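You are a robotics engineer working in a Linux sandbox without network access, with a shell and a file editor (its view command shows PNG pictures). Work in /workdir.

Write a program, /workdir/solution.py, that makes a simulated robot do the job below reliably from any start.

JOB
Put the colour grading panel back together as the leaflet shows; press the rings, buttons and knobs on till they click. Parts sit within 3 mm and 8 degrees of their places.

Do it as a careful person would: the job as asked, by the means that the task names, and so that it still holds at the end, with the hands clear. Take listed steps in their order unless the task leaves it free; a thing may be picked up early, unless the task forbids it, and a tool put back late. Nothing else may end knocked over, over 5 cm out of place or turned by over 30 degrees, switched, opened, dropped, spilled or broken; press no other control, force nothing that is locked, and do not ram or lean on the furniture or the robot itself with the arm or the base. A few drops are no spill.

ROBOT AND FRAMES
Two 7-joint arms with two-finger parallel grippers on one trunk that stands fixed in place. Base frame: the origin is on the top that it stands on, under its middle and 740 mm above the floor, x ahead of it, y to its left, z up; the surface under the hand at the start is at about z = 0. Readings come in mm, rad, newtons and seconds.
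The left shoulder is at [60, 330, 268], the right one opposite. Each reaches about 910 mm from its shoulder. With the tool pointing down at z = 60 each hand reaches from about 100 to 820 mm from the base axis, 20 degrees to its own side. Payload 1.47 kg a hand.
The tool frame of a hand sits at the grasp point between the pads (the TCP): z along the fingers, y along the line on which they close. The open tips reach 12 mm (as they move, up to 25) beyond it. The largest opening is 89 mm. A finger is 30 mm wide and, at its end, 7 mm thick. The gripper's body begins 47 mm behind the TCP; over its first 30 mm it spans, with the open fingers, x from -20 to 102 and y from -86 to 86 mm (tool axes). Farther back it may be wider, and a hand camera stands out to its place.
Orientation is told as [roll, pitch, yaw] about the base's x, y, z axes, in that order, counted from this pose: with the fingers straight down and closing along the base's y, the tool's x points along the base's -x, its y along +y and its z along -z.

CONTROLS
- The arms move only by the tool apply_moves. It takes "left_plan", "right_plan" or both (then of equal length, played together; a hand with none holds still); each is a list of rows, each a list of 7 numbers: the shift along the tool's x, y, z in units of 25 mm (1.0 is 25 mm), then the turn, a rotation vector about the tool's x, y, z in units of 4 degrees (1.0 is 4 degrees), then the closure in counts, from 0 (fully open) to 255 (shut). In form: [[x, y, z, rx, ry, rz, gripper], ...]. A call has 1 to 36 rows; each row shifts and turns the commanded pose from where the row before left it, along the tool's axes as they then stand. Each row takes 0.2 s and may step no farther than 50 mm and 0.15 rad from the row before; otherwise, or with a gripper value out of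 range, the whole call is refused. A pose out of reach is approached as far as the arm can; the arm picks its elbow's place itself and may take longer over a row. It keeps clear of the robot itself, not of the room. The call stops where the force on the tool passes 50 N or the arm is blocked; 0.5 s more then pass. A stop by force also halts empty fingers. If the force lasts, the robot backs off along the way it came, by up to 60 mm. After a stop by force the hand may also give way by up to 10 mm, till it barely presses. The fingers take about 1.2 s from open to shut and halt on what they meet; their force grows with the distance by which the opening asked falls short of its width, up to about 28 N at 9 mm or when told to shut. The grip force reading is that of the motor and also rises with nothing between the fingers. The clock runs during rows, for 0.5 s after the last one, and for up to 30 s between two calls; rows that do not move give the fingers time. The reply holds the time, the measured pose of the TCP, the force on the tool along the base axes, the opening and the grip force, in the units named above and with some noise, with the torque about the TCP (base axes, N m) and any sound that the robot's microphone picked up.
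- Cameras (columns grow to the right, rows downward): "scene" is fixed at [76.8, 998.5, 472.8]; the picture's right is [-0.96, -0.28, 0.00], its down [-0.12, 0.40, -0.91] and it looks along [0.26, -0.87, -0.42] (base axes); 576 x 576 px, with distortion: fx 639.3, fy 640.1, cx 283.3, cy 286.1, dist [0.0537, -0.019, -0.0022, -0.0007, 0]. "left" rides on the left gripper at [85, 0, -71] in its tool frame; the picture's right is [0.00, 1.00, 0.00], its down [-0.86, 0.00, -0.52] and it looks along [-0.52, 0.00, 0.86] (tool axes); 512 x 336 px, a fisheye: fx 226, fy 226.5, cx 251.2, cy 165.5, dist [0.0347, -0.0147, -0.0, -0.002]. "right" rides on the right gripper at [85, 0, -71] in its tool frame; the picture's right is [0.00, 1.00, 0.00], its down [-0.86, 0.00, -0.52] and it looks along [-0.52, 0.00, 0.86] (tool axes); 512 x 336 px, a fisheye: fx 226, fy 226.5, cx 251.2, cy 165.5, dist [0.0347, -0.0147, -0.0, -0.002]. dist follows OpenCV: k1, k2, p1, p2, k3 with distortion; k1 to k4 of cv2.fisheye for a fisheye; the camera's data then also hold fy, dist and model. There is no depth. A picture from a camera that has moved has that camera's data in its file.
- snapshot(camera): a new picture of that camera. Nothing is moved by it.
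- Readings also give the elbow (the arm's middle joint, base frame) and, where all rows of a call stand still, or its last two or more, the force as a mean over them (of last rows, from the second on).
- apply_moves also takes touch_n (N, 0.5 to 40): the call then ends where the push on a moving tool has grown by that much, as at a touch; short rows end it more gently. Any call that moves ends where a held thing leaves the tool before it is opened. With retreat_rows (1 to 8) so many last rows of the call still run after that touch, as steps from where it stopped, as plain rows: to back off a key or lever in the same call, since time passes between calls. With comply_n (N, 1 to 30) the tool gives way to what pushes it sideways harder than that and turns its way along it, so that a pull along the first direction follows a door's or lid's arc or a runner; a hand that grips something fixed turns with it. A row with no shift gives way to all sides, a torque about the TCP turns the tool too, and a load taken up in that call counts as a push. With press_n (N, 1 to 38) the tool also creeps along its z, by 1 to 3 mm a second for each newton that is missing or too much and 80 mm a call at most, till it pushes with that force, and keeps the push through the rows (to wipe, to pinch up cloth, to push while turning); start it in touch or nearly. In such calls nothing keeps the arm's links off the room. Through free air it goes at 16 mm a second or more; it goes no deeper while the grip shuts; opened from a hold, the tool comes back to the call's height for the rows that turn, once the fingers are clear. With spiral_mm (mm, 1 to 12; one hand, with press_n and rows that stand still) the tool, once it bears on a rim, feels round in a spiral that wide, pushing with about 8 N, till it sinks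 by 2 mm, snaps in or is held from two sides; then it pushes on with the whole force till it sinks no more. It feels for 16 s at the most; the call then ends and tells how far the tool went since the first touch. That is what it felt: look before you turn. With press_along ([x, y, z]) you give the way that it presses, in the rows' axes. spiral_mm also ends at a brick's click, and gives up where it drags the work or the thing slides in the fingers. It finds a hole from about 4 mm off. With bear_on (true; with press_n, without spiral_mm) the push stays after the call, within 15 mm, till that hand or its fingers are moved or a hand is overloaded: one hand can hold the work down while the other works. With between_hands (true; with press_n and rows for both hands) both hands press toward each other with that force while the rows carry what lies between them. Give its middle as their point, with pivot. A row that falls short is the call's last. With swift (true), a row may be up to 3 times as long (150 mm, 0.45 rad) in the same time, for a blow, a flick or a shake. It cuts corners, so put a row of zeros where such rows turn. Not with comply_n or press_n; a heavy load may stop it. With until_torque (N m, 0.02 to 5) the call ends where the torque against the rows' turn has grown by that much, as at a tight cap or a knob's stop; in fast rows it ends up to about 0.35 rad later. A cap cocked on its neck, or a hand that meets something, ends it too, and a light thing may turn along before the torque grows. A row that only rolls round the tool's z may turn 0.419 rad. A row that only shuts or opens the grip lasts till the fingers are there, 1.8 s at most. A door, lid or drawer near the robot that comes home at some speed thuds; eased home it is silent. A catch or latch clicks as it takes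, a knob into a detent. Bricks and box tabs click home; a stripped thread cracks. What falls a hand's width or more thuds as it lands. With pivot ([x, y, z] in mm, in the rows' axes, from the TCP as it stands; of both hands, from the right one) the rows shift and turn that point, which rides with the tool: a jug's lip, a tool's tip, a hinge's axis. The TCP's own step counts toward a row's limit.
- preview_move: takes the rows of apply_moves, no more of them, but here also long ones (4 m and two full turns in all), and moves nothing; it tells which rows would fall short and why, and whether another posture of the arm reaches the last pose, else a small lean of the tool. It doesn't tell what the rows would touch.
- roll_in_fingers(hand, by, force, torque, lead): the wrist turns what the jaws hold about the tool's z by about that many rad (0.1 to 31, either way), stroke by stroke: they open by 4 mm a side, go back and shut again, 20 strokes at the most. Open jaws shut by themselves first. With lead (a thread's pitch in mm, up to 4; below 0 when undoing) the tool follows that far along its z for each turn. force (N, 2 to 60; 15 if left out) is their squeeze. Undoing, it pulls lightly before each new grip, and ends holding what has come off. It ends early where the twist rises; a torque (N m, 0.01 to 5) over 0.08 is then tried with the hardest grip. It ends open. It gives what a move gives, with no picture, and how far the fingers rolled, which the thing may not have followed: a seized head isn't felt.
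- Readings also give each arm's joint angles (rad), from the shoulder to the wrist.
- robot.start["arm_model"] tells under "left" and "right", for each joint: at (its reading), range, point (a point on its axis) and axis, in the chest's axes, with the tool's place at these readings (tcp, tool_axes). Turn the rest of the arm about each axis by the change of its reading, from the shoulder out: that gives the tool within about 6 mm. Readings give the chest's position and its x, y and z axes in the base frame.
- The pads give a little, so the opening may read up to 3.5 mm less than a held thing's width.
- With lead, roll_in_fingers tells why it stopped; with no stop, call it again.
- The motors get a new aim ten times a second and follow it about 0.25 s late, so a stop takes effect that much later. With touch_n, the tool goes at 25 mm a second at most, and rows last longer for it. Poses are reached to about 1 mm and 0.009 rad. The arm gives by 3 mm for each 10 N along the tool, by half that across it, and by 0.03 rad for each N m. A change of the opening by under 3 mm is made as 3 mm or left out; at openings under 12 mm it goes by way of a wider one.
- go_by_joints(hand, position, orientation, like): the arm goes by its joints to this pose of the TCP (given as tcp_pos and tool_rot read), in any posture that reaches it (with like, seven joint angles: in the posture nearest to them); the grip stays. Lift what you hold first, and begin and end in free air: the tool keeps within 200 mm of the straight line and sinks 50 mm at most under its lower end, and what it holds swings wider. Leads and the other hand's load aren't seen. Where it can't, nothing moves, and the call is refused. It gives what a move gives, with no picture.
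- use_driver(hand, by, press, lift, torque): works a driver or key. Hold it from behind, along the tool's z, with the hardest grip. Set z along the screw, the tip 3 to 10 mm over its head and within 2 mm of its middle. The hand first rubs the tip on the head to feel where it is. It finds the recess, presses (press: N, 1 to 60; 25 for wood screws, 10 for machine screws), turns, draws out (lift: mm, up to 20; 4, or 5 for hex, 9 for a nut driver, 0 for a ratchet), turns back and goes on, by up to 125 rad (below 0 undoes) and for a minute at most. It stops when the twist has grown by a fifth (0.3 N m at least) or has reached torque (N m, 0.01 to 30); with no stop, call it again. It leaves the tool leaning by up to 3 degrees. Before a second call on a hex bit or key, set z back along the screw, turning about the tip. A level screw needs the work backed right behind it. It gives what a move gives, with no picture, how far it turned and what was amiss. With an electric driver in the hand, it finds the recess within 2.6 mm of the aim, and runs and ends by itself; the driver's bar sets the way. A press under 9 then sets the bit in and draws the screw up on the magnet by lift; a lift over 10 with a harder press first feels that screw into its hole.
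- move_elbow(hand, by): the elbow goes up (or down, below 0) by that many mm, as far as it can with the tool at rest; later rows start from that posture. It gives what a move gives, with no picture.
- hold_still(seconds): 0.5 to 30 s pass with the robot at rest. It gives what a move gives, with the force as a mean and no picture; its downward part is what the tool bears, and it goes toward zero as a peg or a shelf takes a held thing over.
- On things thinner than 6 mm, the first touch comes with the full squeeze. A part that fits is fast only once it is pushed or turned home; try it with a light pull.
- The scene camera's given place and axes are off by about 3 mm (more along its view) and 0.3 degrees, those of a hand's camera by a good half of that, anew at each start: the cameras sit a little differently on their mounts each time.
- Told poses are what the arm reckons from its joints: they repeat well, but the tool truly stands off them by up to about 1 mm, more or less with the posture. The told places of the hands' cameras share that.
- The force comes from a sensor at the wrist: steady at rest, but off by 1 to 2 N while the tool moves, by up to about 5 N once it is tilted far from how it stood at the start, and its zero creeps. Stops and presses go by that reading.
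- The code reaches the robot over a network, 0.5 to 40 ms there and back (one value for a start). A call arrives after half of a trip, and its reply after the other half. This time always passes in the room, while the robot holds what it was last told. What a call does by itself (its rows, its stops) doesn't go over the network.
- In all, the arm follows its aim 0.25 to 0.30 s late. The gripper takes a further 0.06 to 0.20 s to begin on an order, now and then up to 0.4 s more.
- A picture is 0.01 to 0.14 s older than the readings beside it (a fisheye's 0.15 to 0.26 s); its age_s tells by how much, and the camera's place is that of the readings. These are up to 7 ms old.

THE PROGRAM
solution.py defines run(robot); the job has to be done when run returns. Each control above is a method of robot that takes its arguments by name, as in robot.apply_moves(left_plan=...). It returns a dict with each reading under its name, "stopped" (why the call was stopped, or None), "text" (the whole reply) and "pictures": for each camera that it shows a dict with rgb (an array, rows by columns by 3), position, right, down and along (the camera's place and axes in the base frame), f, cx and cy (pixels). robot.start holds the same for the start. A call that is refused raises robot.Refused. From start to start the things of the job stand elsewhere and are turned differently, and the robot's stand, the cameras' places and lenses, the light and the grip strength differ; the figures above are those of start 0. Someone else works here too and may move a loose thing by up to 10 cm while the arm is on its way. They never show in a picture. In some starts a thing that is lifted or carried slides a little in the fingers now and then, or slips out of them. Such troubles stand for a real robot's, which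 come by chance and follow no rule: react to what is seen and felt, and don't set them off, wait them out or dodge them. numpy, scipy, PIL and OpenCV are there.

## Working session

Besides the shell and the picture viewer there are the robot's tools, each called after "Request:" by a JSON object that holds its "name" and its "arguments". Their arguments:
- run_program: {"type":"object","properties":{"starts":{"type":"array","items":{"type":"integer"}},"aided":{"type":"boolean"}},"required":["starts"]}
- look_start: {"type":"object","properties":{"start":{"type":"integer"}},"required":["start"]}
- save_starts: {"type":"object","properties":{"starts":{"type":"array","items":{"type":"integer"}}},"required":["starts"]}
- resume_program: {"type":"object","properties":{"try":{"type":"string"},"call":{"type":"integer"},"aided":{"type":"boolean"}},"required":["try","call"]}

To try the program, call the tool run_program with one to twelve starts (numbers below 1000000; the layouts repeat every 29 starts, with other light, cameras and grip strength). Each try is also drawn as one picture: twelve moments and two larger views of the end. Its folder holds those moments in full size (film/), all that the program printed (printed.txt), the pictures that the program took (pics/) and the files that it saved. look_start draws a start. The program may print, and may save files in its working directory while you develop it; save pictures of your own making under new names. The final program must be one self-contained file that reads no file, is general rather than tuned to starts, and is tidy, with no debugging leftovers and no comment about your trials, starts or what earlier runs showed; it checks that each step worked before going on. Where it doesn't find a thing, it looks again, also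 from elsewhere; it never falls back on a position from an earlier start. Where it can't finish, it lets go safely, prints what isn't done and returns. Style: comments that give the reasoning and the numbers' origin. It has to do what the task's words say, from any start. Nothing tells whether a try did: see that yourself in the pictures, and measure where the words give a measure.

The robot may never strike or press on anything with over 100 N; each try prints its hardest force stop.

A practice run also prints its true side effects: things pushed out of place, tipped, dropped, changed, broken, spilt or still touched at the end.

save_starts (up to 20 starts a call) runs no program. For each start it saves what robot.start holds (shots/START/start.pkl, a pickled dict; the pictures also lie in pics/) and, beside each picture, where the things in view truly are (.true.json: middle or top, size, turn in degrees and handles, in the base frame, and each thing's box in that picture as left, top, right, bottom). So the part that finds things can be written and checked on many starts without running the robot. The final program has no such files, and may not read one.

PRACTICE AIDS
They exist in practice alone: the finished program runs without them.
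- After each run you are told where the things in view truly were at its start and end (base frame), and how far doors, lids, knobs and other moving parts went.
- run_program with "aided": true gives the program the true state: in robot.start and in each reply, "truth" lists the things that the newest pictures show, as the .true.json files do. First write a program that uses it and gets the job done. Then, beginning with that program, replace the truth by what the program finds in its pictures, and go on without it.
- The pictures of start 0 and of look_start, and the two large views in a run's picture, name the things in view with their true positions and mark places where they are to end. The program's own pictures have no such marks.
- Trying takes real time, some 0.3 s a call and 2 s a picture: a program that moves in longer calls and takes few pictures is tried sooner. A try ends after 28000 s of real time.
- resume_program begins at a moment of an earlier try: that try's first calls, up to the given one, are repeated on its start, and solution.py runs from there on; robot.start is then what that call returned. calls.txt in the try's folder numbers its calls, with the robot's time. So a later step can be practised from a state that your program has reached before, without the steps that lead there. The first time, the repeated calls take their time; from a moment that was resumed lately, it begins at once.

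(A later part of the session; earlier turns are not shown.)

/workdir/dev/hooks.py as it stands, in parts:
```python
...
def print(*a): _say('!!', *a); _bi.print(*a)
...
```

```bash
cd /workdir && sed -n 420,530p src/g_job.py; cat dev/hooks.py; cat x/t20.py x/sh.py x/crop.py
```

```text
        part = self.let_go(hand, 14)
        part.promise = 1.5
        self.room.loose.append(part)

    def recover(self, hand, seat):
        """After a mishap: gets the hand clear, with nothing in it, and into its usual posture."""
        with contextlib.suppress(Trouble):
            if hand.pose.point[2] < 110:
                hand.set_opening(hand.opening + 12 if hand.opening > 4 else 0)
                hand.move([hand.aim.back(25)], exact=False)
        for step in (lambda: self.set_down(hand, seat), lambda: self.park(hand), lambda: self.set_down(hand, seat),
                     lambda: self.put_aside(hand)):
            with contextlib.suppress(Trouble, self.robot.Refused):
                if hand.held:
                    step()
        with contextlib.suppress(Trouble, self.robot.Refused):
            self.park(hand)

    def attempt(self, seat, part, failed, shunned):
        """One try with this loose part; it may end with the part set down for a better grasp."""
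        hand = self.hand_for(part, seat, shunned)
        part = self.examine(hand, part)
        if not part or (part.kind, part.colour) != (seat.kind, seat.colour):
            return
        for other in self.room.empty_seats(seat.kind, seat.colour):
            if norm(part.middle - other.part(self.room.panel).middle) < 4 and part.tilt() < 0.15:
                # It is on a seat already. If the hardest press brings no click, it had clicked before.
                self.go(hand, seatings(hand, self.room, other), stages=lambda pose: [pose.shifted(UP * 40), pose])
                if other.kind != "ball":
                    self.press_home(hand, other, part.middle)
                other.filled = self.shows(other, [hand.look()])
                self.replace(part, None)
                return
        if not (self.pick(hand, part, seat, failed).direct and self.insert(hand, seat)):
            self.set_down(hand, seat)

    def fill(self, seat):
        """Gets this seat's part onto it, whatever it takes on the way."""
        failed, searches, shunned, troubles = [], self.searches(seat), None, 0
        for _ in range(40):
            try:
                while not self.candidates(seat):
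                    if not next(searches, False):
                        return
                self.attempt(seat, self.candidates(seat)[0], failed, shunned)
                shunned = None
            except (Trouble, self.robot.Refused) as trouble:
                print(f"{seat.colour} {seat.kind}: {trouble}")
                troubles += 1
                if isinstance(trouble, NoWay):
                    shunned = trouble.hand
                for hand in self.hands:
                    if not hand.parked:
                        self.recover(hand, seat)
                if any(hand.held for hand in self.hands):
                    raise
                if isinstance(trouble, Missing):
                    self.hunt(seat, trouble.place)
            if seat.filled or troubles > 8:
                return

    def inspect(self):
        """Looks over the panel; a seat that doesn't show its part from straight above counts as empty again."""
        def view(point):
            hand = min(self.hands, key=lambda hand: hand.radius(point) + 200 * hand.parked)
            view = self.view_of(hand, point, height=130.0)
            self.sight_panel(hand, view)
            return view

        views = [view(self.room.panel.place((u, 10))) for u in (-85, 85)]
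        for seat in self.seats:
            locked_in = seat.kind == "ball" and all(s.filled for s in self.seats if s.uv == seat.uv)
            if seat.filled and not locked_in and not self.shows(seat, views):
                seat.filled = self.shows(seat, [view(self.room.panel.place(seat.uv))])

    def assemble(self):
        self.survey()
        for step, kind in enumerate(KIT):
            # A second round takes up what has failed or come off before the next step begins.
            for _ in range(2):
                for seat in self.to_do(list(KIT)[:step + 1]):
                    self.fill(seat)
                with contextlib.suppress(Trouble):
                    self.inspect()
                if not any(self.to_do([kind])):
                    break

    def to_do(self, kinds):
        """Yields the empty seats of these kinds. Each kind begins on the side where its parts lie, so that
        no ball is carried over an empty well. A ring would lock its ball out, so it waits for it."""
        for kind in kinds:
            source = np.mean([part.middle for part in self.room.loose if part.kind == kind] or [np.zeros(3)], 0)
            for seat in sorted(self.seats, key=lambda seat: norm(self.room.panel.place(seat.uv) - source)):
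                waits = any(s.kind == "ball" and s.uv == seat.uv and not s.filled for s in self.seats if s is not seat)
                if seat.kind == kind and not seat.filled and not waits:
                    yield seat


def run(robot):
    job = Job(robot)
    try:
        job.assemble()
    except (Trouble, robot.Refused) as trouble:
        print("Stopped:", trouble)
    for hand in job.hands:
        with contextlib.suppress(Trouble, robot.Refused):
            job.park(hand)
    missing = [f"{seat.colour} {seat.kind}" for seat in job.seats if not seat.filled]
    print("Not done: " + ", ".join(missing) if missing else "The panel is put together.")


# ======================= dev hooks
import pickle as _pk, time as _tm, traceback as _tb
_LOG = []
_CLK = [0.0, 0]
def _f(v):
    if isinstance(v, Part): return f"<{v.colour} {v.kind} {v.middle.round(1)} T{np.degrees(v.tilt()):.0f} sh{v.share:.2f} ld{v.lead:.0f} pr{v.promise:.2f}>"
    if isinstance(v, Pose):
        y, l = yaw_and_lean(v.axes); return f"<{v.point.round(1)} y{np.degrees(y):.0f} l{np.degrees(norm(l)):.0f}>"
    if isinstance(v, Grasp): return f"<grasp {_f(v.pose)} w{v.width} o{v.opening} d{v.direct}>"
    if isinstance(v, Seat): return f"<seat {v.colour} {v.kind} {v.uv[0]:.0f}>"
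    if isinstance(v, Hand): return v.name
    if isinstance(v, np.ndarray): return str(v.round(1))
    if isinstance(v, (bool, np.bool_, int, float, str)) or v is None: return str(v)
    return '.'
import builtins as _bi
_OUT = open('log.txt', 'w', buffering=1)
def _say(*a): _bi.print(f"[{_CLK[0]:6.1f} #{_CLK[1]}]", *a, file=_OUT)
def print(*a): _say('!!', *a); _bi.print(*a)
def _wrap(owner, name):
    fn = getattr(owner, name) if owner else globals()[name]
    def w(*a, **k):
        t = _tm.process_time()
        r = fn(*a, **k)
        _say(name, *[x for x in map(_f, a) if x != '.'], '->', _f(r), *([np.round(a[1].joints, 1).tolist()] if name == 'go' else [np.round(a[0].joints, 1).tolist()] if name == 'unwind' else []), f'({_tm.process_time()-t:.1f}s)')
        return r
    if owner: setattr(owner, name, w)
    else: globals()[name] = w
for _n in ('examine', 'pick', 'set_down', 'insert', 'press_home', 'shows', 'go', 'hunt', 'recover', 'find_panel_again', 'put_aside'): _wrap(Job, _n)
_wrap(Hand, 'unwind')
_TR = [None]
def _true(point):
    T = [t for t in (_TR[0] or []) if 'grading' not in t['name']]
    return min(T, key=lambda t: norm(np.array(t['centre']) - point)) if T else None
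_fh0 = fit_held
def fit_held(held, view):
    r = _fh0(held, view); t = _true(Pose(view.tcp, view.tool).place(held.middle))
    _say('held', held.kind, held.middle.round(1), 'seen', r and ((r.middle - held.middle).round(1), 'perp %.1f' % norm(np.cross(r.middle - held.middle, unit(held.middle - CAMERA))), 'T%.0f' % np.degrees(np.pi - r.tilt())), *(('TRUE', ((np.array(t['centre']) - view.tcp) @ view.tool - held.middle).round(1), 'T%s' % t['tilt']) if t else ()))
    return r
_ex0 = Job.examine
def _ex(self, hand, part):
    r = _ex0(self, hand, part); t = _true((r or part).middle)
    if t and (not r or norm(r.middle - t['centre']) > 2.6 or abs(np.degrees(r.tilt()) - t['tilt']) > 8 and r.kind != 'ball' or r.kind not in t['name']): _say('  TRUE', t['name'], t['centre'], 'T', t['tilt'])
    return r
Job.examine = _ex
_np0 = Job.note_parts
def _np(self, *a, **k):
    _np0(self, *a, **k); _say('loose:', *map(_f, self.room.loose))
Job.note_parts = _np
_sp0 = Job.sight_panel
def _sp(self, hand, view):
    old = self.room.panel; r = _sp0(self, hand, view); p = self.room.panel
    _say('sight', r, p.middle.round(2), round(np.degrees(p.yaw), 2), 'd', (p.middle - old.middle).round(2), 'labels', len(read_labels(view, p, 1.5, self.room.seated())))
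    return r
Job.sight_panel = _sp
_sv0 = Job.survey
def _sv(self):
    _sv0(self); r = self.room
    _say('mat', r.mat.middle.round(1), 'panel', r.panel.middle.round(1), round(np.degrees(r.panel.yaw), 1), 'leaf', r.leaflet.foot.round(), 'stands', np.round(r.stands).tolist(), [s.colour[0] for s in self.seats])
    _LOG.append(dict(room=((r.mat.middle, r.mat.yaw), (r.panel.middle, r.panel.yaw), (r.leaflet.foot, r.leaflet.yaw)), cams={h.name: (h.camera.mount, h.camera.gains) for h in self.hands}))
Job.survey = _sv
_look0 = Hand.look
def _look(self):
    rep = self.robot.snapshot(camera=self.name); pic = rep["pictures"][self.name]; _TR[0] = rep.get('truth')
    d = dict(pic); d['truth'] = _TR[0]; d['rgb'] = np.array(d['rgb']); d.update(hand=self.name, tcp=self.pose.point, R=self.pose.axes, width=self.opening, tag='run', call=_CLK[1], held=self.held and (self.held.kind, self.held.colour, self.held.middle, self.held.axes))
    _LOG.append(d)
    return View(pic, self.pose.point, self.pose.axes, self.opening, self.camera)
Hand.look = _look
class _Robot:
    def __init__(s, r): s.r = r; s.start = r.start; s.Refused = r.Refused; s.prev = 0
    def __getattr__(s, n):
        fn = getattr(s.r, n)
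        def w(**k):
            _CLK[1] += 1
            r = fn(**k); _CLK[0] = r.get('clock', _CLK[0])
            if n == 'preview_move' and 'short' in r['text']: _say('  preview', r['text'][:150])
            if n == 'apply_moves':
                h = 'left' if 'left_plan' in k else 'right'; o = {a: b for a, b in k.items() if 'plan' not in a}
                ex = [l for l in r['text'].split('\n') if any(w in l for w in ('heard', 'short', 'went since'))]
                if o or r['stopped'] or ex: _say('  call', h, o, r[h + '_tcp_pos'], 'F', r[h + '_ft_force'], 'w', r[h + '_grip_width'], str(r['stopped'])[:110], *[e[:150] for e in ex])
            return r
        return w
_run0 = run
def run(robot):
    t = _tm.time()
    try: (globals().get('experiment') or _run0)(_Robot(robot))
    except Exception: print(_tb.format_exc())
    _pk.dump(_LOG, open('log.pkl', 'wb'))
    print('clock %.0f calls %d pics %d real %.0f cpu %.0f' % (_CLK[0], _CLK[1], len(_LOG), _tm.time() - t, _tm.process_time()))
exec(open('/workdir/x/run.py').read())
V,room=loadrun('011_start8')
lines=[l for l in open('runs/011_start8/printed.txt') if 'loose:' in l]
ts=[float(l[1:7]) for l in lines]; n=max(i for i,t in enumerate(ts) if t<444); print(ts,n)
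room.loose=loose_from('011_start8',n)
for p in room.loose: print(p.kind,p.colour,p.middle,p.share,p.promise)
v=at(V,301); print(v.call,F(Pose(v.tcp,v.tool)))
views=[w for w in V if 295<=w.call<=301]
part=identify('small',np.array([235.1,-344,6]),9,views,room); turn_top_out(part); print(part.middle,part.axes.round(2))
room.loose=[p for p in room.loose if not overlap(p,part)]+[part]
h=Hand(FakeRobot(),'right'); h.pose=h.aim=Pose(v.tcp,v.tool); h.opening=88
h.joints=[0]*6+[h.twist(h.pose)*h.side]
for g in itertools.islice(grasps(h,room,part,True,[]),10):
    r=room.route(h,g.pose.back(HOVER),g.opening); print(F(g.pose),g.opening,r and len(r))
# sh.py run call[:x,y,z] ... : montage of logged views
exec(open('/workdir/x/run.py').read())
tiles=[]
for a in sys.argv[1:]:
    if 'start' in a: V,room=loadrun(a); continue
    v=at(V,int(a)); im=bgr(v); cv2.putText(im,str(v.call),(4,16),0,0.6,(0,255,255),2); tiles.append(im)
n=2 if len(tiles)<=4 else 3
while len(tiles)%n: tiles.append(tiles[0]*0)
cv2.imwrite('/workdir/v/a.png',np.vstack([np.hstack(tiles[i:i+n]) for i in range(0,len(tiles),n)]))
# crop.py run x,y,z size calls... : enlarged crops round a point
exec(open('/workdir/x/run.py').read())
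tiles=[]
for a in sys.argv[1:]:
    if 'start' in a: V,room=loadrun(a); continue
    if ',' in a: pt=np.array(a.split(','),float); continue
    v=at(V,int(a)); px=v.project(pt); r=max(20,int(40*v.focal[0]/norm(v.eye-pt)))
    im=cv2.resize(cv2.getRectSubPix(bgr(v),(2*r,2*r),tuple(map(float,px))),(256,256),interpolation=cv2.INTER_CUBIC)
    cv2.putText(im,str(v.call),(4,16),0,0.6,(0,0,255),2); tiles.append(im)
while len(tiles)%4: tiles.append(tiles[0]*0)
cv2.imwrite('/workdir/v/a.png',np.vstack([np.hstack(tiles[i:i+4]) for i in range(0,len(tiles),4)]))
```

```bash
cd /workdir && cat src/d_find.py
```

```text
# ---------------------------------------------------------------- finding the parts


def samples_round(middle, radii, views):
    """The colours that the views show on level rings round this point."""
    points = middle + np.array([[level(a) * r for a in np.arange(24) * np.pi / 12] for r in radii])
    return np.vstack([colours[seen] for colours, seen in (view.sample(points) for view in views)])


def colour_at(middle, radii, views, names):
    """The colour on rings round this point: one of the named hues, "pale", or None for anything else."""
    colours = samples_round(middle, radii, views)
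    if len(colours) < 12:
        return None
    hue, saturation = hue_and_saturation(colours)
    # The mat and the brass stands have the orange ball's hue, but are duller than 0.55.
    vivid = (saturation > np.where((hue > 12) & (hue < 44), 0.58, 0.38)) & (colours.max(1) > 35)
    for name in sorted(set(names) & set(HUES)):
        if np.mean(vivid & (np.abs(wrap(np.radians(hue - HUES[name]))) < np.radians(20))) > 0.4:
            return name
    return "pale" if np.mean((saturation < 0.2) & (colours.mean(1) > 60)) > 0.5 else None


def kinds_for(shape, colour):
    """The (kind, colour) of the job's parts that a round spot of this shape and colour can be."""
    names = ("white", "silver") if colour == "pale" else (colour,)
    kinds = ("button", "knob") if shape == "small" else (shape,)
    return [(kind, c) for kind in kinds for c in names if c in KIT[kind]]


def round_spots(views, ground, on_panel):
    """Places where the views show a roughly round outline of a part's size: (score, shape, point)."""
    chart = Chart(1.5, 0.0)
    inside = ground.panel.outside(chart.points) < 0
    floor = np.where(ground.mat.outside(chart.points) < 0, MAT_TOP, 0.0)
    # The outline that shows best lies about 15 mm above the support.
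    chart.points[..., 2] = 15 + (PANEL_TOP if on_panel else cv2.GaussianBlur(floor, (0, 0), 8))
    shapes = {"small": (10.3,), "sign": (3.6,), "ball": (23.0,), "ring": (RING_BORE, 29.0)}
    totals = {shape: np.zeros(floor.shape, np.float32) for shape in shapes}
    weights = np.full(floor.shape, 0.03, np.float32)
    for view in views:
        centre = ((view.eye[:2] - chart.LOW) / chart.step).astype(int)
        reach = int(1.3 * view.eye[2] / chart.step)
        window = tuple(slice(max(c - reach, 0), c + reach) for c in centre)
        points = chart.points[window]
        mask = view.clear.copy()
        for outline in ground.cover(on_panel):
            view.paint_out(mask, outline)
        colours, seen = view.sample(points, mask)
        seen = cv2.erode(seen.astype(np.uint8), np.ones((3, 3), np.uint8))
        strengths = edge_strengths(colours, seen > 0, view.eye[2] / view.focal[0] / chart.step) * seen
        strengths = [cv2.dilate(layer, np.ones((3, 3), np.uint8)) for layer in strengths]
        weight = (view.steepness(points) ** 5 * cv2.blur(seen.astype(np.float32), (15, 15)) ** 3).astype(np.float32)
        weights[window] += weight
        for shape, radii in shapes.items():
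            arcs = np.array([sum(np.roll(strengths[k % BINS], np.rint(-level(k * np.pi / BINS)[:2] * r / chart.step)
                                         .astype(int), (0, 1)) for r in radii) for k in range(2 * BINS)]) / len(radii)
            # Two parallel lines are no part: the weaker directions count most.
            across = (arcs[:BINS] + arcs[BINS:]).reshape(4, 3, *seen.shape).mean(1) / 2
            totals[shape][window] += weight * cv2.dilate((across.mean(0) + across.min(0)) / 2, np.ones((3, 3), np.uint8))
    allowed = (inside == on_panel) & (ground.leaflet.inside(at_height(chart.points, 0.0)) < 0)
    for base, radius in [(b, 68) for b in BASES.values()] + [(np.zeros(2), 55)]:
        allowed &= norm(chart.points[..., :2] - base) > radius
    # A white button's black sign often shows better than its outline.
    totals["small"] = np.maximum(totals["small"], (totals["small"] + cv2.dilate(totals.pop("sign"), None)) / 2)
    spots = []
    for shape in totals:
        score = cv2.GaussianBlur(totals[shape] / weights, (0, 0), 1.2) * allowed
        peaks = (score == cv2.dilate(score, np.ones((17, 17), np.uint8))) & (score > 0.24)
        spots += [(score[i], shape, chart.points[i]) for i in zip(*np.nonzero(peaks))]
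    return sorted(spots, key=lambda spot: -spot[0])[:70]


def best_views(views, point, count):
    """The views that show this point most sharply, without a finger in the way."""
    round_it = point + np.array([[level(a) * 12 for a in np.arange(8) * np.pi / 4]])
    rated = [(view.sharpness(point) * view.sample(round_it)[1].mean() ** 2, i) for i, view in enumerate(views)]
    best = sorted(rated, reverse=True)[:count]
    return [views[i] for rating, i in best if rating > max(0.25, 0.45 * best[0][0])]


def identify(shape, point, slack, views, room):
    """The part at this point, of whichever kind that the panel still lacks fits best, or None."""
    radii, names = ((8.0, 14.0), KIT["ball"]) if shape == "ball" else ((6.0, 7.0), KIT["button"] + KIT["knob"])
    colour = "pale" if shape == "ring" else colour_at(point, radii, views[:1], names)
    fits = [fit_part(*sort, point, slack, views, room) for sort in kinds_for(shape, colour) if room.empty_seats(*sort)]
    if not fits:
        return None
    best, *others = sorted(fits, key=lambda part: -part.score)
    best.lead = min([best.lead] + [best.score - other.score for other in others])
    return best


def least_share(part, room, from_afar=False):
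    """The share from which a fit counts as a part. Real ones reach 0.2 to 0.5; stems, collars and
    labels 0.12. A pale part on the grey table is fainter, and so is a small one from afar."""
    if room.panel.outside(part.middle) < 0:
        return 0.15
    faint = part.colour not in HUES and room.mat.outside(part.middle) > -15 and room.panel.outside(part.middle) > 30
    return 0.11 - 0.15 * faint - 0.15 * (from_afar and SIZE[part.kind][0] < 20)


def overlap(first, second):
    return norm(first.middle - second.middle) < 0.8 * (SIZE[first.kind][0] + SIZE[second.kind][0])


def spots_by_panel(panel):
    """A ring that has fallen against the panel's side isn't round from above, so its shape is tried
    all along there."""
    return [(0.3, "ring", at_height(panel.place(uv), 30.0))
            for uv in box_points(-PANEL_HALF - 14, PANEL_HALF + 14, 22) if (np.abs(uv) > PANEL_HALF + 13).any()]


def find_parts(spots, views, room):
    """All that looks like a part at these spots, the clearest first. From this far a faint one may
    be nothing, or another kind; a closer look decides."""
    found, known = [], room.seated()
    for roundness, shape, point in spots:
        certain = [part for part in found if part.share > 0.15 and (shape == "small" or part.kind in ("ball", "ring"))]
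        if any(norm((point - part.middle)[:2]) < SIZE[part.kind][0] + 4 for part in [*known, *certain]):
            continue
        near = best_views(views, point, 3)
        part = identify(shape, point, 7.5 if shape == "small" else 12, near, room) if near else None
        if part and max(roundness, roundness + part.share) > 0.3 and part.share > least_share(part, room, True):
            part.promise = roundness + part.share
            found.append(part)
    kept = []
    for part in sorted(found, key=lambda p: -p.promise * SIZE[p.kind][0] ** 0.5):
        if not any(overlap(part, other) for other in [*known, *kept]):
            kept.append(part)
    return sorted(kept, key=lambda p: -p.promise)


def find_stands(views, room):
    """Round things on the mat that are no parts."""
    return [point for roundness, shape, point in round_spots(views, room, False)
            if shape == "small" and roundness > 0.3 and room.mat.outside(point) < -15
            and all(part.distance(point) > 12 for part in room.loose)]


def end_contrast(part, view):
    """Of the part's end that faces this view: which end it is (1 top, -1 bottom, as fitted), how
    well it shows, and its darkest and brightest spot near the middle over the brightness round them."""
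    facing = unit(view.eye - part.middle) @ part.axes[:, 2]
    end = 1 if facing > 0 else -1
    face = grid(np.array([-8.0, -8.0, end * SIZE[part.kind][1]]), np.array([0.5, 0, 0]), np.array([0, 0.5, 0]), 33, 33)
    points = part.middle + face @ part.axes.T
    colours, seen = view.sample(points)
    grey, radius = cv2.blur(colours.mean(-1), (3, 3)) + 5, norm(face[..., :2])
    spots = grey[radius < 2.3] / np.median(grey[(radius > 6) & (radius < 8)])
    return end, abs(facing) * view.sharpness(part.middle) * seen[radius < 6].all(), spots.min(), spots.max()


def turn_top_out(part):
    """Decides which end of a knob or button is its top, since their outlines don't tell: the
    bottom has a dark hole. Returns whether a view showed an end well enough."""
    if part.kind in ("ball", "ring"):
        return True
    end, quality, darkest, brightest = max((end_contrast(part, view) for view in part.views), key=lambda e: e[1])
    if part.kind == "knob":
        is_top = darkest > 0.78
    elif part.colour in ("red", "green"):
        is_top = brightest * darkest > 1
    else:
        # The black sign is darker than the hole, into which the pale walls throw light.
        is_top = darkest < 0.3 or (darkest < 0.55 and end > 0)
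    if quality > 0.3 and is_top != (end > 0):
        part.axes = part.axes * [1, -1, -1]
    return quality > 0.45


def fit_held(held, view):
    """Where the held part sits between the fingers now, in the tool's frame, or None if it isn't
    to be seen. One view hardly tells a shift across the pads from one along them; its weight pulls
    it along them, so that is the looser tie."""
    tool = Pose(view.tcp, view.tool)
    expected = tool.carries(held)
    edges = None if held.kind == "ball" else model_edges(held.kind, held.colour)
    patch = Patch(view, expected.middle, view.tool, 2 * SIZE[held.kind][0] + 25)

    def prior(middles, axes):
        shift = (middles - expected.middle) @ view.tool / [0.8, 0.4, 3.0]
        spin = Rotation.from_matrix(axes @ expected.axes.T).as_rotvec() @ view.tool / [0.015, 0.06, 0.015]
        return -0.8 * (np.log1p(shift ** 2).sum(1) + np.log1p(spin ** 2).sum(1)) - (shift[:, 1] ** 2) / 2

    starts = [(expected.middle + view.tool[:, 2] * slide, turn(view.tool[:, 1] * pitch) @ expected.axes)
              for slide in (-2, 0, 3, 6) for pitch in (-0.3, 0, 0.3)]
    middles, axes, totals, shares = refine(held.kind, edges, [patch], *map(np.array, zip(*starts)), prior)
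    best = totals.argmax()
    return tool.holds(held.moved(middles[best], axes[best])) if shares[best] > 0.05 else None


def has_slid(held, view):
    """Whether the part has clearly shifted or tilted between the fingers since it was taken."""
    seen = fit_held(held, view)
    if seen is None:
        return False
    across_sight = norm(np.cross(seen.middle - held.middle, unit(held.middle - CAMERA)))
    # A well centres its ball by itself.
    return across_sight > 6 if held.kind == "ball" else across_sight > 2.8 or norm(seen.axes[:2, 2]) > 0.25
```

```bash
cd /workdir && ls runs runs/015_start18 | head -60; grep -n -i "trouble\|no way" runs/015_start18/log.txt | head -8 | cut -c1-220;  grep -n -i "trouble\|no way" runs/015_start17/log.txt | head -8 | cut -c1-220
```

```text
runs:
003_start0
004_start0
005_start0
006_start0
007_start15
007_start26
007_start7
007_start8
008_start0
008_start11
008_start17
008_start18
008_start19
008_start2
008_start23
008_start3
008_start4
008_start5
008_start6
008_start9
009_start0
010_start1
010_start5
011_start0
011_start15
011_start18
011_start2
011_start26
011_start4
011_start7
011_start8
012_start26
013_start0
013_start18
013_start19
013_start2
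013_start26
013_start3
013_start7
013_start8
014_start0
015_start10
015_start11
015_start13
015_start14
015_start17
015_start18
015_start19
015_start20
015_start21
015_start6
015_start7
015_start9

runs/015_start18:
calls.txt
film
film.png
log.pkl
177:[ 440.4 #302] !! white button: the right hand finds no way there
194:[ 458.8 #324] !! white button: the left hand finds no way there
209:[ 471.9 #343] !! white button: the right hand finds no way there
226:[ 486.9 #364] !! white button: the left hand finds no way there
241:[ 499.4 #383] !! white button: the right hand finds no way there
253:[ 514.1 #399] !! white button: the left hand finds no way there
268:[ 527.5 #418] !! white button: the right hand finds no way there
287:[ 550.7 #443] !! white button: the left hand finds no way there
147:[ 390.7 #252] !! white button: the right hand finds no way there
150:[ 402.0 #256] !! white button: the left hand finds no way there
158:[ 410.5 #263] !! white button: the right hand finds no way there
161:[ 421.4 #267] !! white button: the left hand finds no way there
169:[ 429.9 #274] !! white button: the right hand finds no way there
172:[ 440.7 #278] !! white button: the left hand finds no way there
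179:[ 450.0 #284] !! white button: the right hand finds no way there
182:[ 462.1 #289] !! white button: the left hand finds no way there
```

```bash
cd /workdir && sed -n 160,200p runs/015_start18/log.txt | grep -v shows | cut -c1-260; echo ------; sed -n 138,165p runs/015_start17/log.txt | grep -v shows | cut -c1-260
```

```text
[ 424.7 #282] go right -> <[361.9 155.7  72.9] y-180 l0> [1.2, 0.5, -0.2, 1.8, 0.1, 0.9, 0.9] (0.0s)
[ 424.7 #283] sight True [339.94 100.59] 269.94 d [-0.12  0.86] labels 6
[ 424.7 #283] held button [ 0.2  0.  22.3] seen (array([-1. , -0.1,  1.2]), 'perp 0.1', 'T5') TRUE [-0.4  0.4 -0.4] T0
[ 429.3 #285]   call right {'touch_n': 5} [362.0, 156.3, 78.0] F [-0.7, -0.4, 0.1] w 18.8 stopped in row 15 (right hand): the force on the tool changed by as much as was asked; the commanded pose now 
[ 432.1 #286]   call right {'press_n': 20, 'spiral_mm': 4} [362.1, 156.0, 72.8] F [-0.5, -0.3, 0.5] w 18.8 stopped in row 2 (right hand): it sank and bears again, or is held from two sides; the commanded pose is now t the right tool went since the first touch:
[ 434.0 #288] insert right <seat yellow button -56> -> True (0.2s)
[ 438.6 #290] go right -> <[ 209.1 -255.3  107.5] y60 l14> [0.7, -0.8, -0.4, 3.0, -0.2, 1.2, 2.6] (0.1s)
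[ 440.4 #293] go right -> <[ 217.8 -354.2  107.5] y30 l14> [0.3, -0.9, -0.4, 3.0, -0.3, 1.2, 2.8] (0.0s)
[ 440.4 #294] examine right <white button [ 185.2 -328.5   10.5] T36 sh-0.03 ld2 pr0.40> -> <white button [ 185.2 -329.6   10.6] T31 sh0.21 ld20 pr0.66> (0.8s)
[ 440.4 #295]   preview right hand would fall short: row 11 (row 11: the arm would meet the robot's body; short by 17.0 mm and 0.0 rad; no clear posture reaches the last pose
[ 440.4 #296]   preview right hand would fall short: row 10 (row 10: the arm would meet the robot's body; short by 31.0 mm and 0.0 rad; no clear posture reaches the last pose
[ 440.4 #297]   preview right hand would fall short: row 32 (row 32: the arm would meet the robot's body; short by 28.0 mm and 0.0 rad; no clear posture reaches the last pose
[ 440.4 #298]   preview right hand would fall short: row 8, 9 (row 8: the arm would meet the robot's body; short by 14.0 mm and 0.0 rad; no clear posture reaches the last pos
[ 440.4 #299]   preview right hand would fall short: row 13 (row 13: the arm would meet the robot's body; short by 11.0 mm and 0.0 rad; no clear posture reaches the last pose
[ 440.4 #300]   preview right hand would fall short: row 31 (row 31: the arm would meet the robot's body; short by 44.0 mm and 0.0 rad; no clear posture reaches the last pose
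[ 440.4 #301]   preview right hand would fall short: row 14 (row 14: the arm would meet the robot's body; short by 6.0 mm and 0.0 rad; no clear posture reaches the last pose 
[ 440.4 #302]   preview right hand would fall short: row 14, 15, 16, 17, 18 (row 14: the arm would meet the robot's body; short by 2.0 mm and 0.157 rad; no clear posture reac
[ 440.4 #302] !! white button: the right hand finds no way there
[ 451.3 #307] unwind right <[ 260. -520.  260.] y136 l0> -> None [-0.6, -0.7, -0.2, 2.6, -0.1, 1.3, 0.1] (0.0s)
[ 451.3 #307] recover right <seat white button -112> -> None (0.0s)
[ 456.9 #309] go left -> <[ 209.1 -248.    95. ] y74 l0> [0.7, 0.7, 0.8, 1.6, -0.6, 1.0, -0.2] (0.0s)
[ 458.8 #312] go left -> <[ 225.3 -336.7   95. ] y44 l0> [1.0, 1.1, 0.8, 1.0, -0.7, 1.3, -0.8] (0.0s)
[ 458.8 #313] examine left <white button [ 185.2 -329.6   10.6] T31 sh0.21 ld20 pr0.66> -> <white button [ 185.7 -329.5   10.2] T33 sh0.24 ld22 pr0.69> (0.7s)
[ 458.8 #314]   preview left hand would fall short: row 4, 6 (row 4: the arm would meet the other arm; short by 14.0 mm and 0.14 rad; no clear posture reaches the last pose f
[ 458.8 #315]   preview left hand would fall short: row 5, 7 (row 5: the arm would meet the robot's body; short by 10.0 mm and 0.105 rad; no clear posture reaches the last po
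[ 458.8 #316]   preview left hand would fall short: row 8, 9 (row 8: the arm would meet the robot's body; short by 22.0 mm and 0.0 rad; no clear posture reaches the last pose
[ 458.8 #317]   preview left hand would fall short: row 10 (row 10: the arm would meet the robot's body; short by 38.0 mm and 0.0 rad; no clear posture reaches the last pose 
[ 458.8 #318]   preview left hand would fall short: row 11 (row 11: the arm would meet the robot's body; short by 24.0 mm and 0.0 rad; no clear posture reaches the last pose 
[ 458.8 #319]   preview left hand would fall short: row 6, 7, 8, 9, 10, 11, 12, 13, 14, 15, 16, 17, 18, 19, 20, 21, 22, 23, 24, 25, 26, 28 (row 6: the arm would meet the robo
[ 458.8 #320]   preview left hand would fall short: row 7, 8, 9, 10, 11, 12, 13, 14, 15 (row 7: the arm would meet the robot's body; short by 1.0 mm and 0.122 rad; no clear p
[ 458.8 #321]   preview left hand would fall short: row 12 (row 12: the arm would meet the robot's body; short by 14.0 mm and 0.0 rad; no clear posture reaches the last pose 
[ 458.8 #322]   preview left hand would fall short: row 29, 30 (row 29: the arm would meet the robot's body; short by 23.0 mm and 0.0 rad; no clear posture reaches the last p
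[ 458.8 #323]   preview left hand would fall short: row 14 (row 14: the arm would meet the robot's body; short by 7.0 mm and 0.0 rad; no clear posture reaches the last pose f
[ 458.8 #324]   preview left hand would fall short: row 31 (row 31: the arm would meet the robot's body; short by 35.0 mm and 0.0 rad; no clear posture reaches the last pose 
[ 458.8 #324] !! white button: the left hand finds no way there
[ 463.8 #327]   call left {} [226.3, -319.2, 201.7] F [-0.2, -0.2, 0.2] w 88.7 None left hand out of reach, approached as far as the arm can: row 3 (row 3: the arm would meet the other arm; short by 22.0 mm and 0.087 rad)
[ 467.4 #329] unwind left <[260. 520. 260.] y-136 l0> -> None [-0.6, -0.7, -0.2, 2.5, -0.1, 1.3, 0.1] (0.0s)
[ 467.4 #329] recover left <seat white button -112> -> None (0.0s)
[ 470.0 #331] go right -> <[ 212.2 -246.8  107.5] y77 l14> [-0.3, -1.0, 0.8, 3.0, 0.6, 1.3, 1.7] (0.0s)
[ 471.9 #334] go right -> <[ 225.6 -333.3  107.5] y46 l14> [-0.6, -0.9, 0.7, 3.0, 0.5, 1.3, 1.9] (0.0s)
[ 471.9 #335] examine right <white button [ 185.7 -329.5   10.2] T33 sh0.24 ld22 pr0.69> -> <white button [ 185.6 -329.4   10.4] T32 sh0.19 ld16 pr0.69> (0.7s)
------
[ 381.3 #243]   call right {'press_n': 20, 'spiral_mm': 4} [360.5, 155.9, 73.4] F [-0.1, 0.4, 0.3] w 18.9 stopped in row 2 (right hand): it sank and bears again, or is held from two sides; the commanded pose is now t the right tool went since the first touch: 
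[ 383.2 #245] insert right <seat yellow button -56> -> True (0.2s)
[ 390.7 #247] go right -> <[ 119.7 -182.8  107.5] y30 l14> [1.0, -0.9, 0.4, 3.0, 0.2, 1.2, -2.5] (0.9s)
[ 390.7 #248] examine right <white button [  47.  -231.8    6. ] T0 sh0.05 ld2 pr0.59> -> <white button [  47.1 -230.9    6. ] T0 sh0.32 ld16 pr0.77> (1.1s)
[ 390.7 #248]   TRUE green panel knob [165.0, -118.0, 10.0] T 90
[ 390.7 #249]   preview right hand would fall short: row 25 (row 25: the arm would meet the robot's body; short by 42.0 mm and 0.0 rad; no clear posture reaches the last pose
[ 390.7 #250]   preview right hand would fall short: row 13, 14 (row 13: the arm would meet the robot's body; short by 28.0 mm and 0.0 rad; no clear posture reaches the last 
[ 390.7 #251]   preview right hand would fall short: row 9 (row 9: the arm would meet the robot's body; short by 14.0 mm and 0.0 rad; no clear posture reaches the last pose f
[ 390.7 #252]   preview right hand would fall short: row 7 (row 7: the arm would meet the robot's body; short by 41.0 mm and 0.0 rad; no clear posture reaches the last pose f
[ 390.7 #252] !! white button: the right hand finds no way there
[ 402.0 #255] recover right <seat white button -112> -> None (0.0s)
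[ 402.0 #256]   preview left hand would fall short: row 25, 26 (row 25: the arm would meet the other arm; short by 22.0 mm and 0.105 rad; no clear posture reaches the last po
[ 402.0 #256] !! white button: the left hand finds no way there
[ 410.5 #258] go right -> <[ 124.5 -175.   107.5] y16 l14> [1.0, -0.8, 0.4, 3.0, 0.2, 1.2, -2.3] (0.0s)
[ 410.5 #259] examine right <white button [  47.1 -230.9    6. ] T0 sh0.32 ld16 pr0.77> -> <white button [  47.1 -230.7    6. ] T0 sh0.22 ld9 pr0.77> (0.2s)
[ 410.5 #259]   TRUE green panel knob [165.0, -118.0, 10.0] T 90
[ 410.5 #260]   preview right hand would fall short: row 9, 11 (row 9: the arm would meet the robot's body; short by 6.0 mm and 0.07 rad; no clear posture reaches the last po
[ 410.5 #261]   preview right hand would fall short: row 23 (row 23: the arm would meet the robot's body; short by 39.0 mm and 0.0 rad; no clear posture reaches the last pose
[ 410.5 #262]   preview right hand would fall short: row 11 (row 11: the arm would meet the robot's body; short by 14.0 mm and 0.0 rad; no clear posture reaches the last pose
[ 410.5 #263]   preview right hand would fall short: row 9 (row 9: the arm would meet the robot's body; short by 41.0 mm and 0.0 rad; no clear posture reaches the last pose f
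[ 410.5 #263] !! white button: the right hand finds no way there
[ 421.4 #266] recover right <seat white button -112> -> None (0.0s)
[ 421.4 #267]   preview left hand would fall short: row 25, 26 (row 25: the arm would meet the other arm; short by 21.0 mm and 0.105 rad; no clear posture reaches the last po
[ 421.4 #267] !! white button: the left hand finds no way there
[ 429.9 #269] go right -> <[ 124.4 -174.9  107.5] y16 l14> [1.0, -0.8, 0.3, 3.0, 0.1, 1.1, -2.3] (0.0s)
[ 429.9 #270] examine right <white button [  47.1 -230.7    6. ] T0 sh0.22 ld9 pr0.77> -> <white button [  46.9 -231.3    6. ] T0 sh0.22 ld9 pr0.77> (0.2s)
[ 429.9 #270]   TRUE green panel knob [165.0, -118.0, 10.0] T 90
[ 429.9 #271]   preview right hand would fall short: row 23 (row 23: the arm would meet the robot's body; short by 45.0 mm and 0.0 rad; no clear posture reaches the last pose
```

```bash
cd /workdir && cat src/c_fit.py | sed -n 150,319p
```

```text
    if kind == "ball":
        return np.eye(3)[None]
    tilts = np.arange(0, 181, 15) if leaning else np.array([0, 90, 180])
    found = []
    # Nearly on its rim, a ring looks too much like a piece of the panel's or the mat's edge.
    for tilt in np.radians(tilts[np.abs(tilts - 90) > 15] if kind == "ring" and leaning else tilts):
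        count = max(1, round(24 * np.sin(tilt)))
        square = kind == "button" and (leaning or count == 1)
        for toward, spin in itertools.product(np.arange(count) * 2 * np.pi / count, range(6 if square else 1)):
            found.append(turn(UP * toward) @ turn([0, tilt, 0]) @ turn(UP * spin * np.pi / 12))
    return np.array(found)


def unsteadiness(kind, axes):
    """The angle by which these poses are off resting on a face (or on a knob's side)."""
    up = np.abs(axes[:, 2, :])
    if kind == "ball":
        return np.zeros(len(axes))
    nearest = up.max(1) if kind == "button" else np.maximum(up[:, 2], norm(up[:, :2]))
    return np.arccos(np.minimum(nearest, 1))


def climb(judge, middles, axes, spreads, rng):
    """Improves each pose by rounds of small random changes; spreads holds (mm, rad) per round."""
    count, tries = len(middles), 60
    for mm, rad in spreads:
        steps = rng.normal(size=(count, tries, 6)) * np.repeat([mm, rad], 3)
        steps[:, 0] = 0
        turns = Rotation.from_rotvec(steps[..., 3:].reshape(-1, 3)).as_matrix().reshape(count, tries, 3, 3)
        scores = judge((middles[:, None] + steps[..., :3]).reshape(-1, 3),
                       (turns @ axes[:, None]).reshape(-1, 3, 3)).reshape(count, tries)
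        best = np.take_along_axis(steps, np.argsort(-scores)[:, :6, None], 1).mean(1)
        middles, axes = middles + best[:, :3], Rotation.from_rotvec(best[:, 3:]).as_matrix() @ axes
    return middles, axes


def refine(kind, edges, patches, middles, axes, prior):
    """Climbs from rough poses to the best near each. Returns middles, axes, scores, and the
    share of the greatest possible score that each reaches."""
    rng = np.random.default_rng(0)

    def scores(layers, m, a):
        return sum(p.read(layer, *p.cells(kind, edges, m, a)) for p, layer in zip(patches, layers))

    sharp = [p.gain for p in patches]
    for layers, spreads in (([p.soften(0.6) for p in patches], [(1.0, 0.09)] * 3 + [(0.6, 0.06)] * 2),
                            (sharp, [(0.45, 0.045)] * 3 + [(0.25, 0.025)] * 3 + [(0.12, 0.012)] * 2)):
        middles, axes = climb(lambda m, a: scores(layers, m, a) + prior(m, a), middles, axes, spreads, rng)
    total = scores(sharp, middles, axes) + prior(middles, axes)
    return middles, axes, total, total / (scores([p.trust for p in patches], middles, axes) + 20)


def differ(kind, first, second):
    """Whether two poses are quite different ones, as far as a grip is concerned."""
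    if norm(first[0] - second[0]) > 4:
        return True
    if kind == "ball":
        return False
    cosines = first[1].T @ second[1]
    return cosines[2, 2] < np.cos(0.3) or (kind == "button" and np.abs(cosines[0, :2]).max() < np.cos(0.25))


def fit_part(kind, colour, guess, slack, views, ground):
    """The pose in which a part within slack of guess fits the views best.
    ground is the Ground that it rests on."""
    wide, high = SIZE[kind]
    edges = None if kind == "ball" else model_edges(kind, colour)
    frame = ground.mat.axes()
    floors = ground.levels_near(guess, slack + wide + 3)
    origin = at_height(guess, np.mean(floors) + high)
    cover = ground.cover(floors[0] == PANEL_TOP)
    patches = [Patch(view, origin, frame, slack + 1.6 * wide + 14, cover) for view in views]
    may_lean = len(floors) > 1 or ground.panel.outside(guess) < slack + wide

    # All attitudes at all places on a 1.5 mm grid. A shift of the part shifts its outline alike.
    all_axes = attitudes(kind, may_lean)
    cells = int(slack / 1.5)
    shifts = (np.moveaxis(np.indices((2 * cells + 1,) * 2), 0, -1) - cells) * 1.5 @ frame[:, :2].T
    windows = [sliding_window_view(np.pad(p.soften(0.8), ((0, 0), (3 * cells,) * 2, (3 * cells,) * 2)),
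                                   (6 * cells + 1,) * 2, (1, 2))[..., ::3, ::3] for p in patches]
    rough = []
    for floor in floors:
        axes = all_axes if floor == floors[0] else all_axes[unsteadiness(kind, all_axes) < 0.01]
        middles = at_height(np.tile(guess[:2], (len(axes), 1)), floor + reach_along(kind, axes, UP))
        score = np.zeros((len(axes), *shifts.shape[:2]), np.float32)
        for patch, window in zip(patches, windows):
            bins, rows, columns, weights = patch.cells(kind, edges, middles, axes)
            rows, columns = (np.clip(np.rint(i).astype(int), 0, 2 * patch.half) for i in (rows, columns))
            for k in range(bins.shape[1]):
                score += window[bins[:, k], rows[:, k], columns[:, k]] * weights[:, k, None, None].astype(np.float32)
        score = score.reshape(len(axes), -1)
        middles = middles + shifts.reshape(-1, 3)[score.argmax(1)]
        rough += zip(score.max(1) + 0.3 * ground.likelihood(kind, middles, axes, len(views)), middles, axes)

    starts = []
    for _, *pose in sorted(rough, key=lambda r: -r[0])[:150]:
        if len(starts) < (1 if kind == "ball" else 8) and all(differ(kind, pose, other) for other in starts):
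            starts.append(pose)
    middles, axes, totals, shares = refine(kind, edges, patches, *map(np.array, zip(*starts)),
                                           lambda m, a: ground.likelihood(kind, m, a, len(views)))
    best = totals.argmax()
    rivals = [totals[i] for i in range(len(totals)) if differ(kind, (middles[best], axes[best]), (middles[i], axes[i]))]
    return ground.settle(Part(kind, colour, middles[best], np.eye(3) if kind == "ball" else axes[best], totals[best],
                              shares[best], totals[best] - max(rivals, default=0.0), list(views)))


class Ground:
    """What parts rest on or against: table, mat, panel and leaflet."""

    def __init__(self, mat, panel, leaflet):
        self.mat, self.panel, self.leaflet = mat, panel, leaflet

    def height(self, points):
        return np.where(self.panel.outside(points) < 0, PANEL_TOP, np.where(self.mat.outside(points) < 0, MAT_TOP, 0.0))

    def levels_near(self, point, radius):
        """The heights, rising, of the surfaces on which something within radius may rest."""
        if self.panel.outside(point) < 0:
            return [PANEL_TOP]
        outside = self.mat.outside(point)
        return [0.0] * bool(outside > -radius) + [MAT_TOP] * bool(outside < radius)

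    def cover(self, on_panel):
        """The outlines of what can hide a part or be taken for one: the leaflet and, for parts
        beside it, the panel."""
        tiles = [corners([u, v, MAT_TOP - PANEL_TOP], [u + PANEL_HALF[0] / 2, v + PANEL_HALF[1], 0])
                 for u in np.arange(-2, 2) * PANEL_HALF[0] / 2 for v in (-PANEL_HALF[1], 0) if not on_panel]
        return self.leaflet.outlines() + [self.panel.place(tile[:, :2], tile[:, 2]) for tile in tiles]

    def resting(self, kind, middles, axes):
        """For each pose: the height above its support, and its angle off standing flat (0 where
        it may lean), under whichever way of resting suits it best."""
        low = middles[:, 2] - reach_along(kind, axes, UP)
        rim, wall, tilt = self.mat.outside(middles), self.panel.outside(middles), unsteadiness(kind, axes)
        # Nothing stays on the mat with its middle much beyond the rim, and a ball on the table
        # comes no nearer to it than 18 mm.
        gap = low - np.where(wall < 0, PANEL_TOP, np.where(rim < (12 if kind == "ball" else 4), MAT_TOP, 0.0))
        if kind == "ball":
            return gap, tilt, np.zeros(len(gap), bool)
        # Leaning on the mat's rim, a part has its foot on the table; leaning on the panel's side,
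        # on the mat. On the panel it may be propped up by a stem.
        reach = SIZE[kind][0] + 7
        propped_gap = np.select([wall < 0, wall < reach], [np.minimum(gap, 0) + np.maximum(gap - 10, 0), gap], low)
        may_lean = ((rim > -1) & (rim < reach)) | (wall < reach)
        leans = may_lean & ((propped_gap / 0.8) ** 2 + 3 < (gap / 0.8) ** 2 + (tilt / 0.035) ** 2)
        return np.where(leans, propped_gap, gap), np.where(leans, 0, tilt), leans

    def likelihood(self, kind, middles, axes, weight):
        """0 for poses that rest flat, below 0 for those that lean, hover or sink in."""
        gap, tilt, leans = self.resting(kind, middles, axes)
        return -0.6 * weight * (np.minimum((gap / 0.8) ** 2, 25) + np.minimum((tilt / 0.035) ** 2, 25) + 3 * leans)

    def settle(self, part):
        """Sets a fitted part exactly on its support. Pictures tell its distance least well, so it
        slides along the steepest line of sight."""
        gap, tilt, leans = (value[0] for value in self.resting(part.kind, part.middle[None], part.axes[None]))
        if not leans and 0 < tilt < 0.12:
            up = part.axes[2]
            if part.kind == "button" or abs(up[2]) > 0.7:
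                face = np.eye(3)[np.abs(up).argmax()] * np.sign(up)
            else:
                face = unit(up * [1, 1, 0])
            part.axes = turn(swing(part.axes @ face, UP)) @ part.axes
            gap = self.resting(part.kind, part.middle[None], part.axes[None])[0][0]
        if abs(gap) < 5 or part.kind == "ball":
            sight = unit(max(part.views, key=lambda v: v.sharpness(part.middle)).eye - part.middle)
            part.middle = part.middle - sight * gap / sight[2]
        return part
```

```bash
cd /workdir && grep "loose:" runs/015_start17/log.txt | head -3 | tr '<' '\n' | grep -i "white button" ; ls runs/015_start17 runs/015_start17/film; grep -n "!!" runs/015_start17/log.txt | head -5; ls shots; python3 - <<'E'
import json,glob
for s in range(29):
    f=glob.glob(f'/workdir/shots/{s}/pics/*scene*.true.json')+glob.glob(f'/workdir/shots/{s}/*scene*.true.json')
    print(s,f[:1])
    break
E
cat tr.py
```

```text
white button [ 242.2 -304.6   16.3] T0 sh0.27 ld7 pr0.87> 
white button [  47.  -231.8    6. ] T0 sh0.05 ld2 pr0.59> 
runs/015_start17:
calls.txt
film
film.png
log.pkl
log.txt
pics
printed.txt
solution.py

runs/015_start17/film:
00_0s.png
01_38s.png
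02_68s.png
03_115s.png
04_165s.png
05_207s.png
06_302s.png
07_379s.png
08_539s.png
09_755s.png
10_838s.png
11_951s.png
147:[ 390.7 #252] !! white button: the right hand finds no way there
150:[ 402.0 #256] !! white button: the left hand finds no way there
158:[ 410.5 #263] !! white button: the right hand finds no way there
161:[ 421.4 #267] !! white button: the left hand finds no way there
169:[ 429.9 #274] !! white button: the right hand finds no way there
0
1
10
11
12
13
14
15
16
17
18
19
2
20
21
22
23
24
25
26
27
28
3
4
5
6
7
8
9
0 ['/workdir/shots/0/pics/000_scene.true.json']
import json,glob
def truth(s):
    out=[]
    for f in sorted(glob.glob(f'/workdir/shots/{s}/pics/000_*.true.json')):
        for t in json.load(open(f))['things']:
            if not any(o['name']==t['name'] and o['centre']==t['centre'] for o in out): out.append(t)
    return out
if __name__=='__main__':
  for s in range(29):
    T=truth(s)
    print(s,len(T),' | '.join(f"{''.join(w[:2] for w in t['name'].replace('panel ','').split())} {int(t['centre'][0])},{int(t['centre'][1])},{int(t['centre'][2])}"+(f" T{t['tilt']}" if t['tilt'] else '')+(f" y{t['yaw']}" if 'grad' in t['name'] else '') for t in sorted(T,key=lambda t:t['name'].split()[::-1])))
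```

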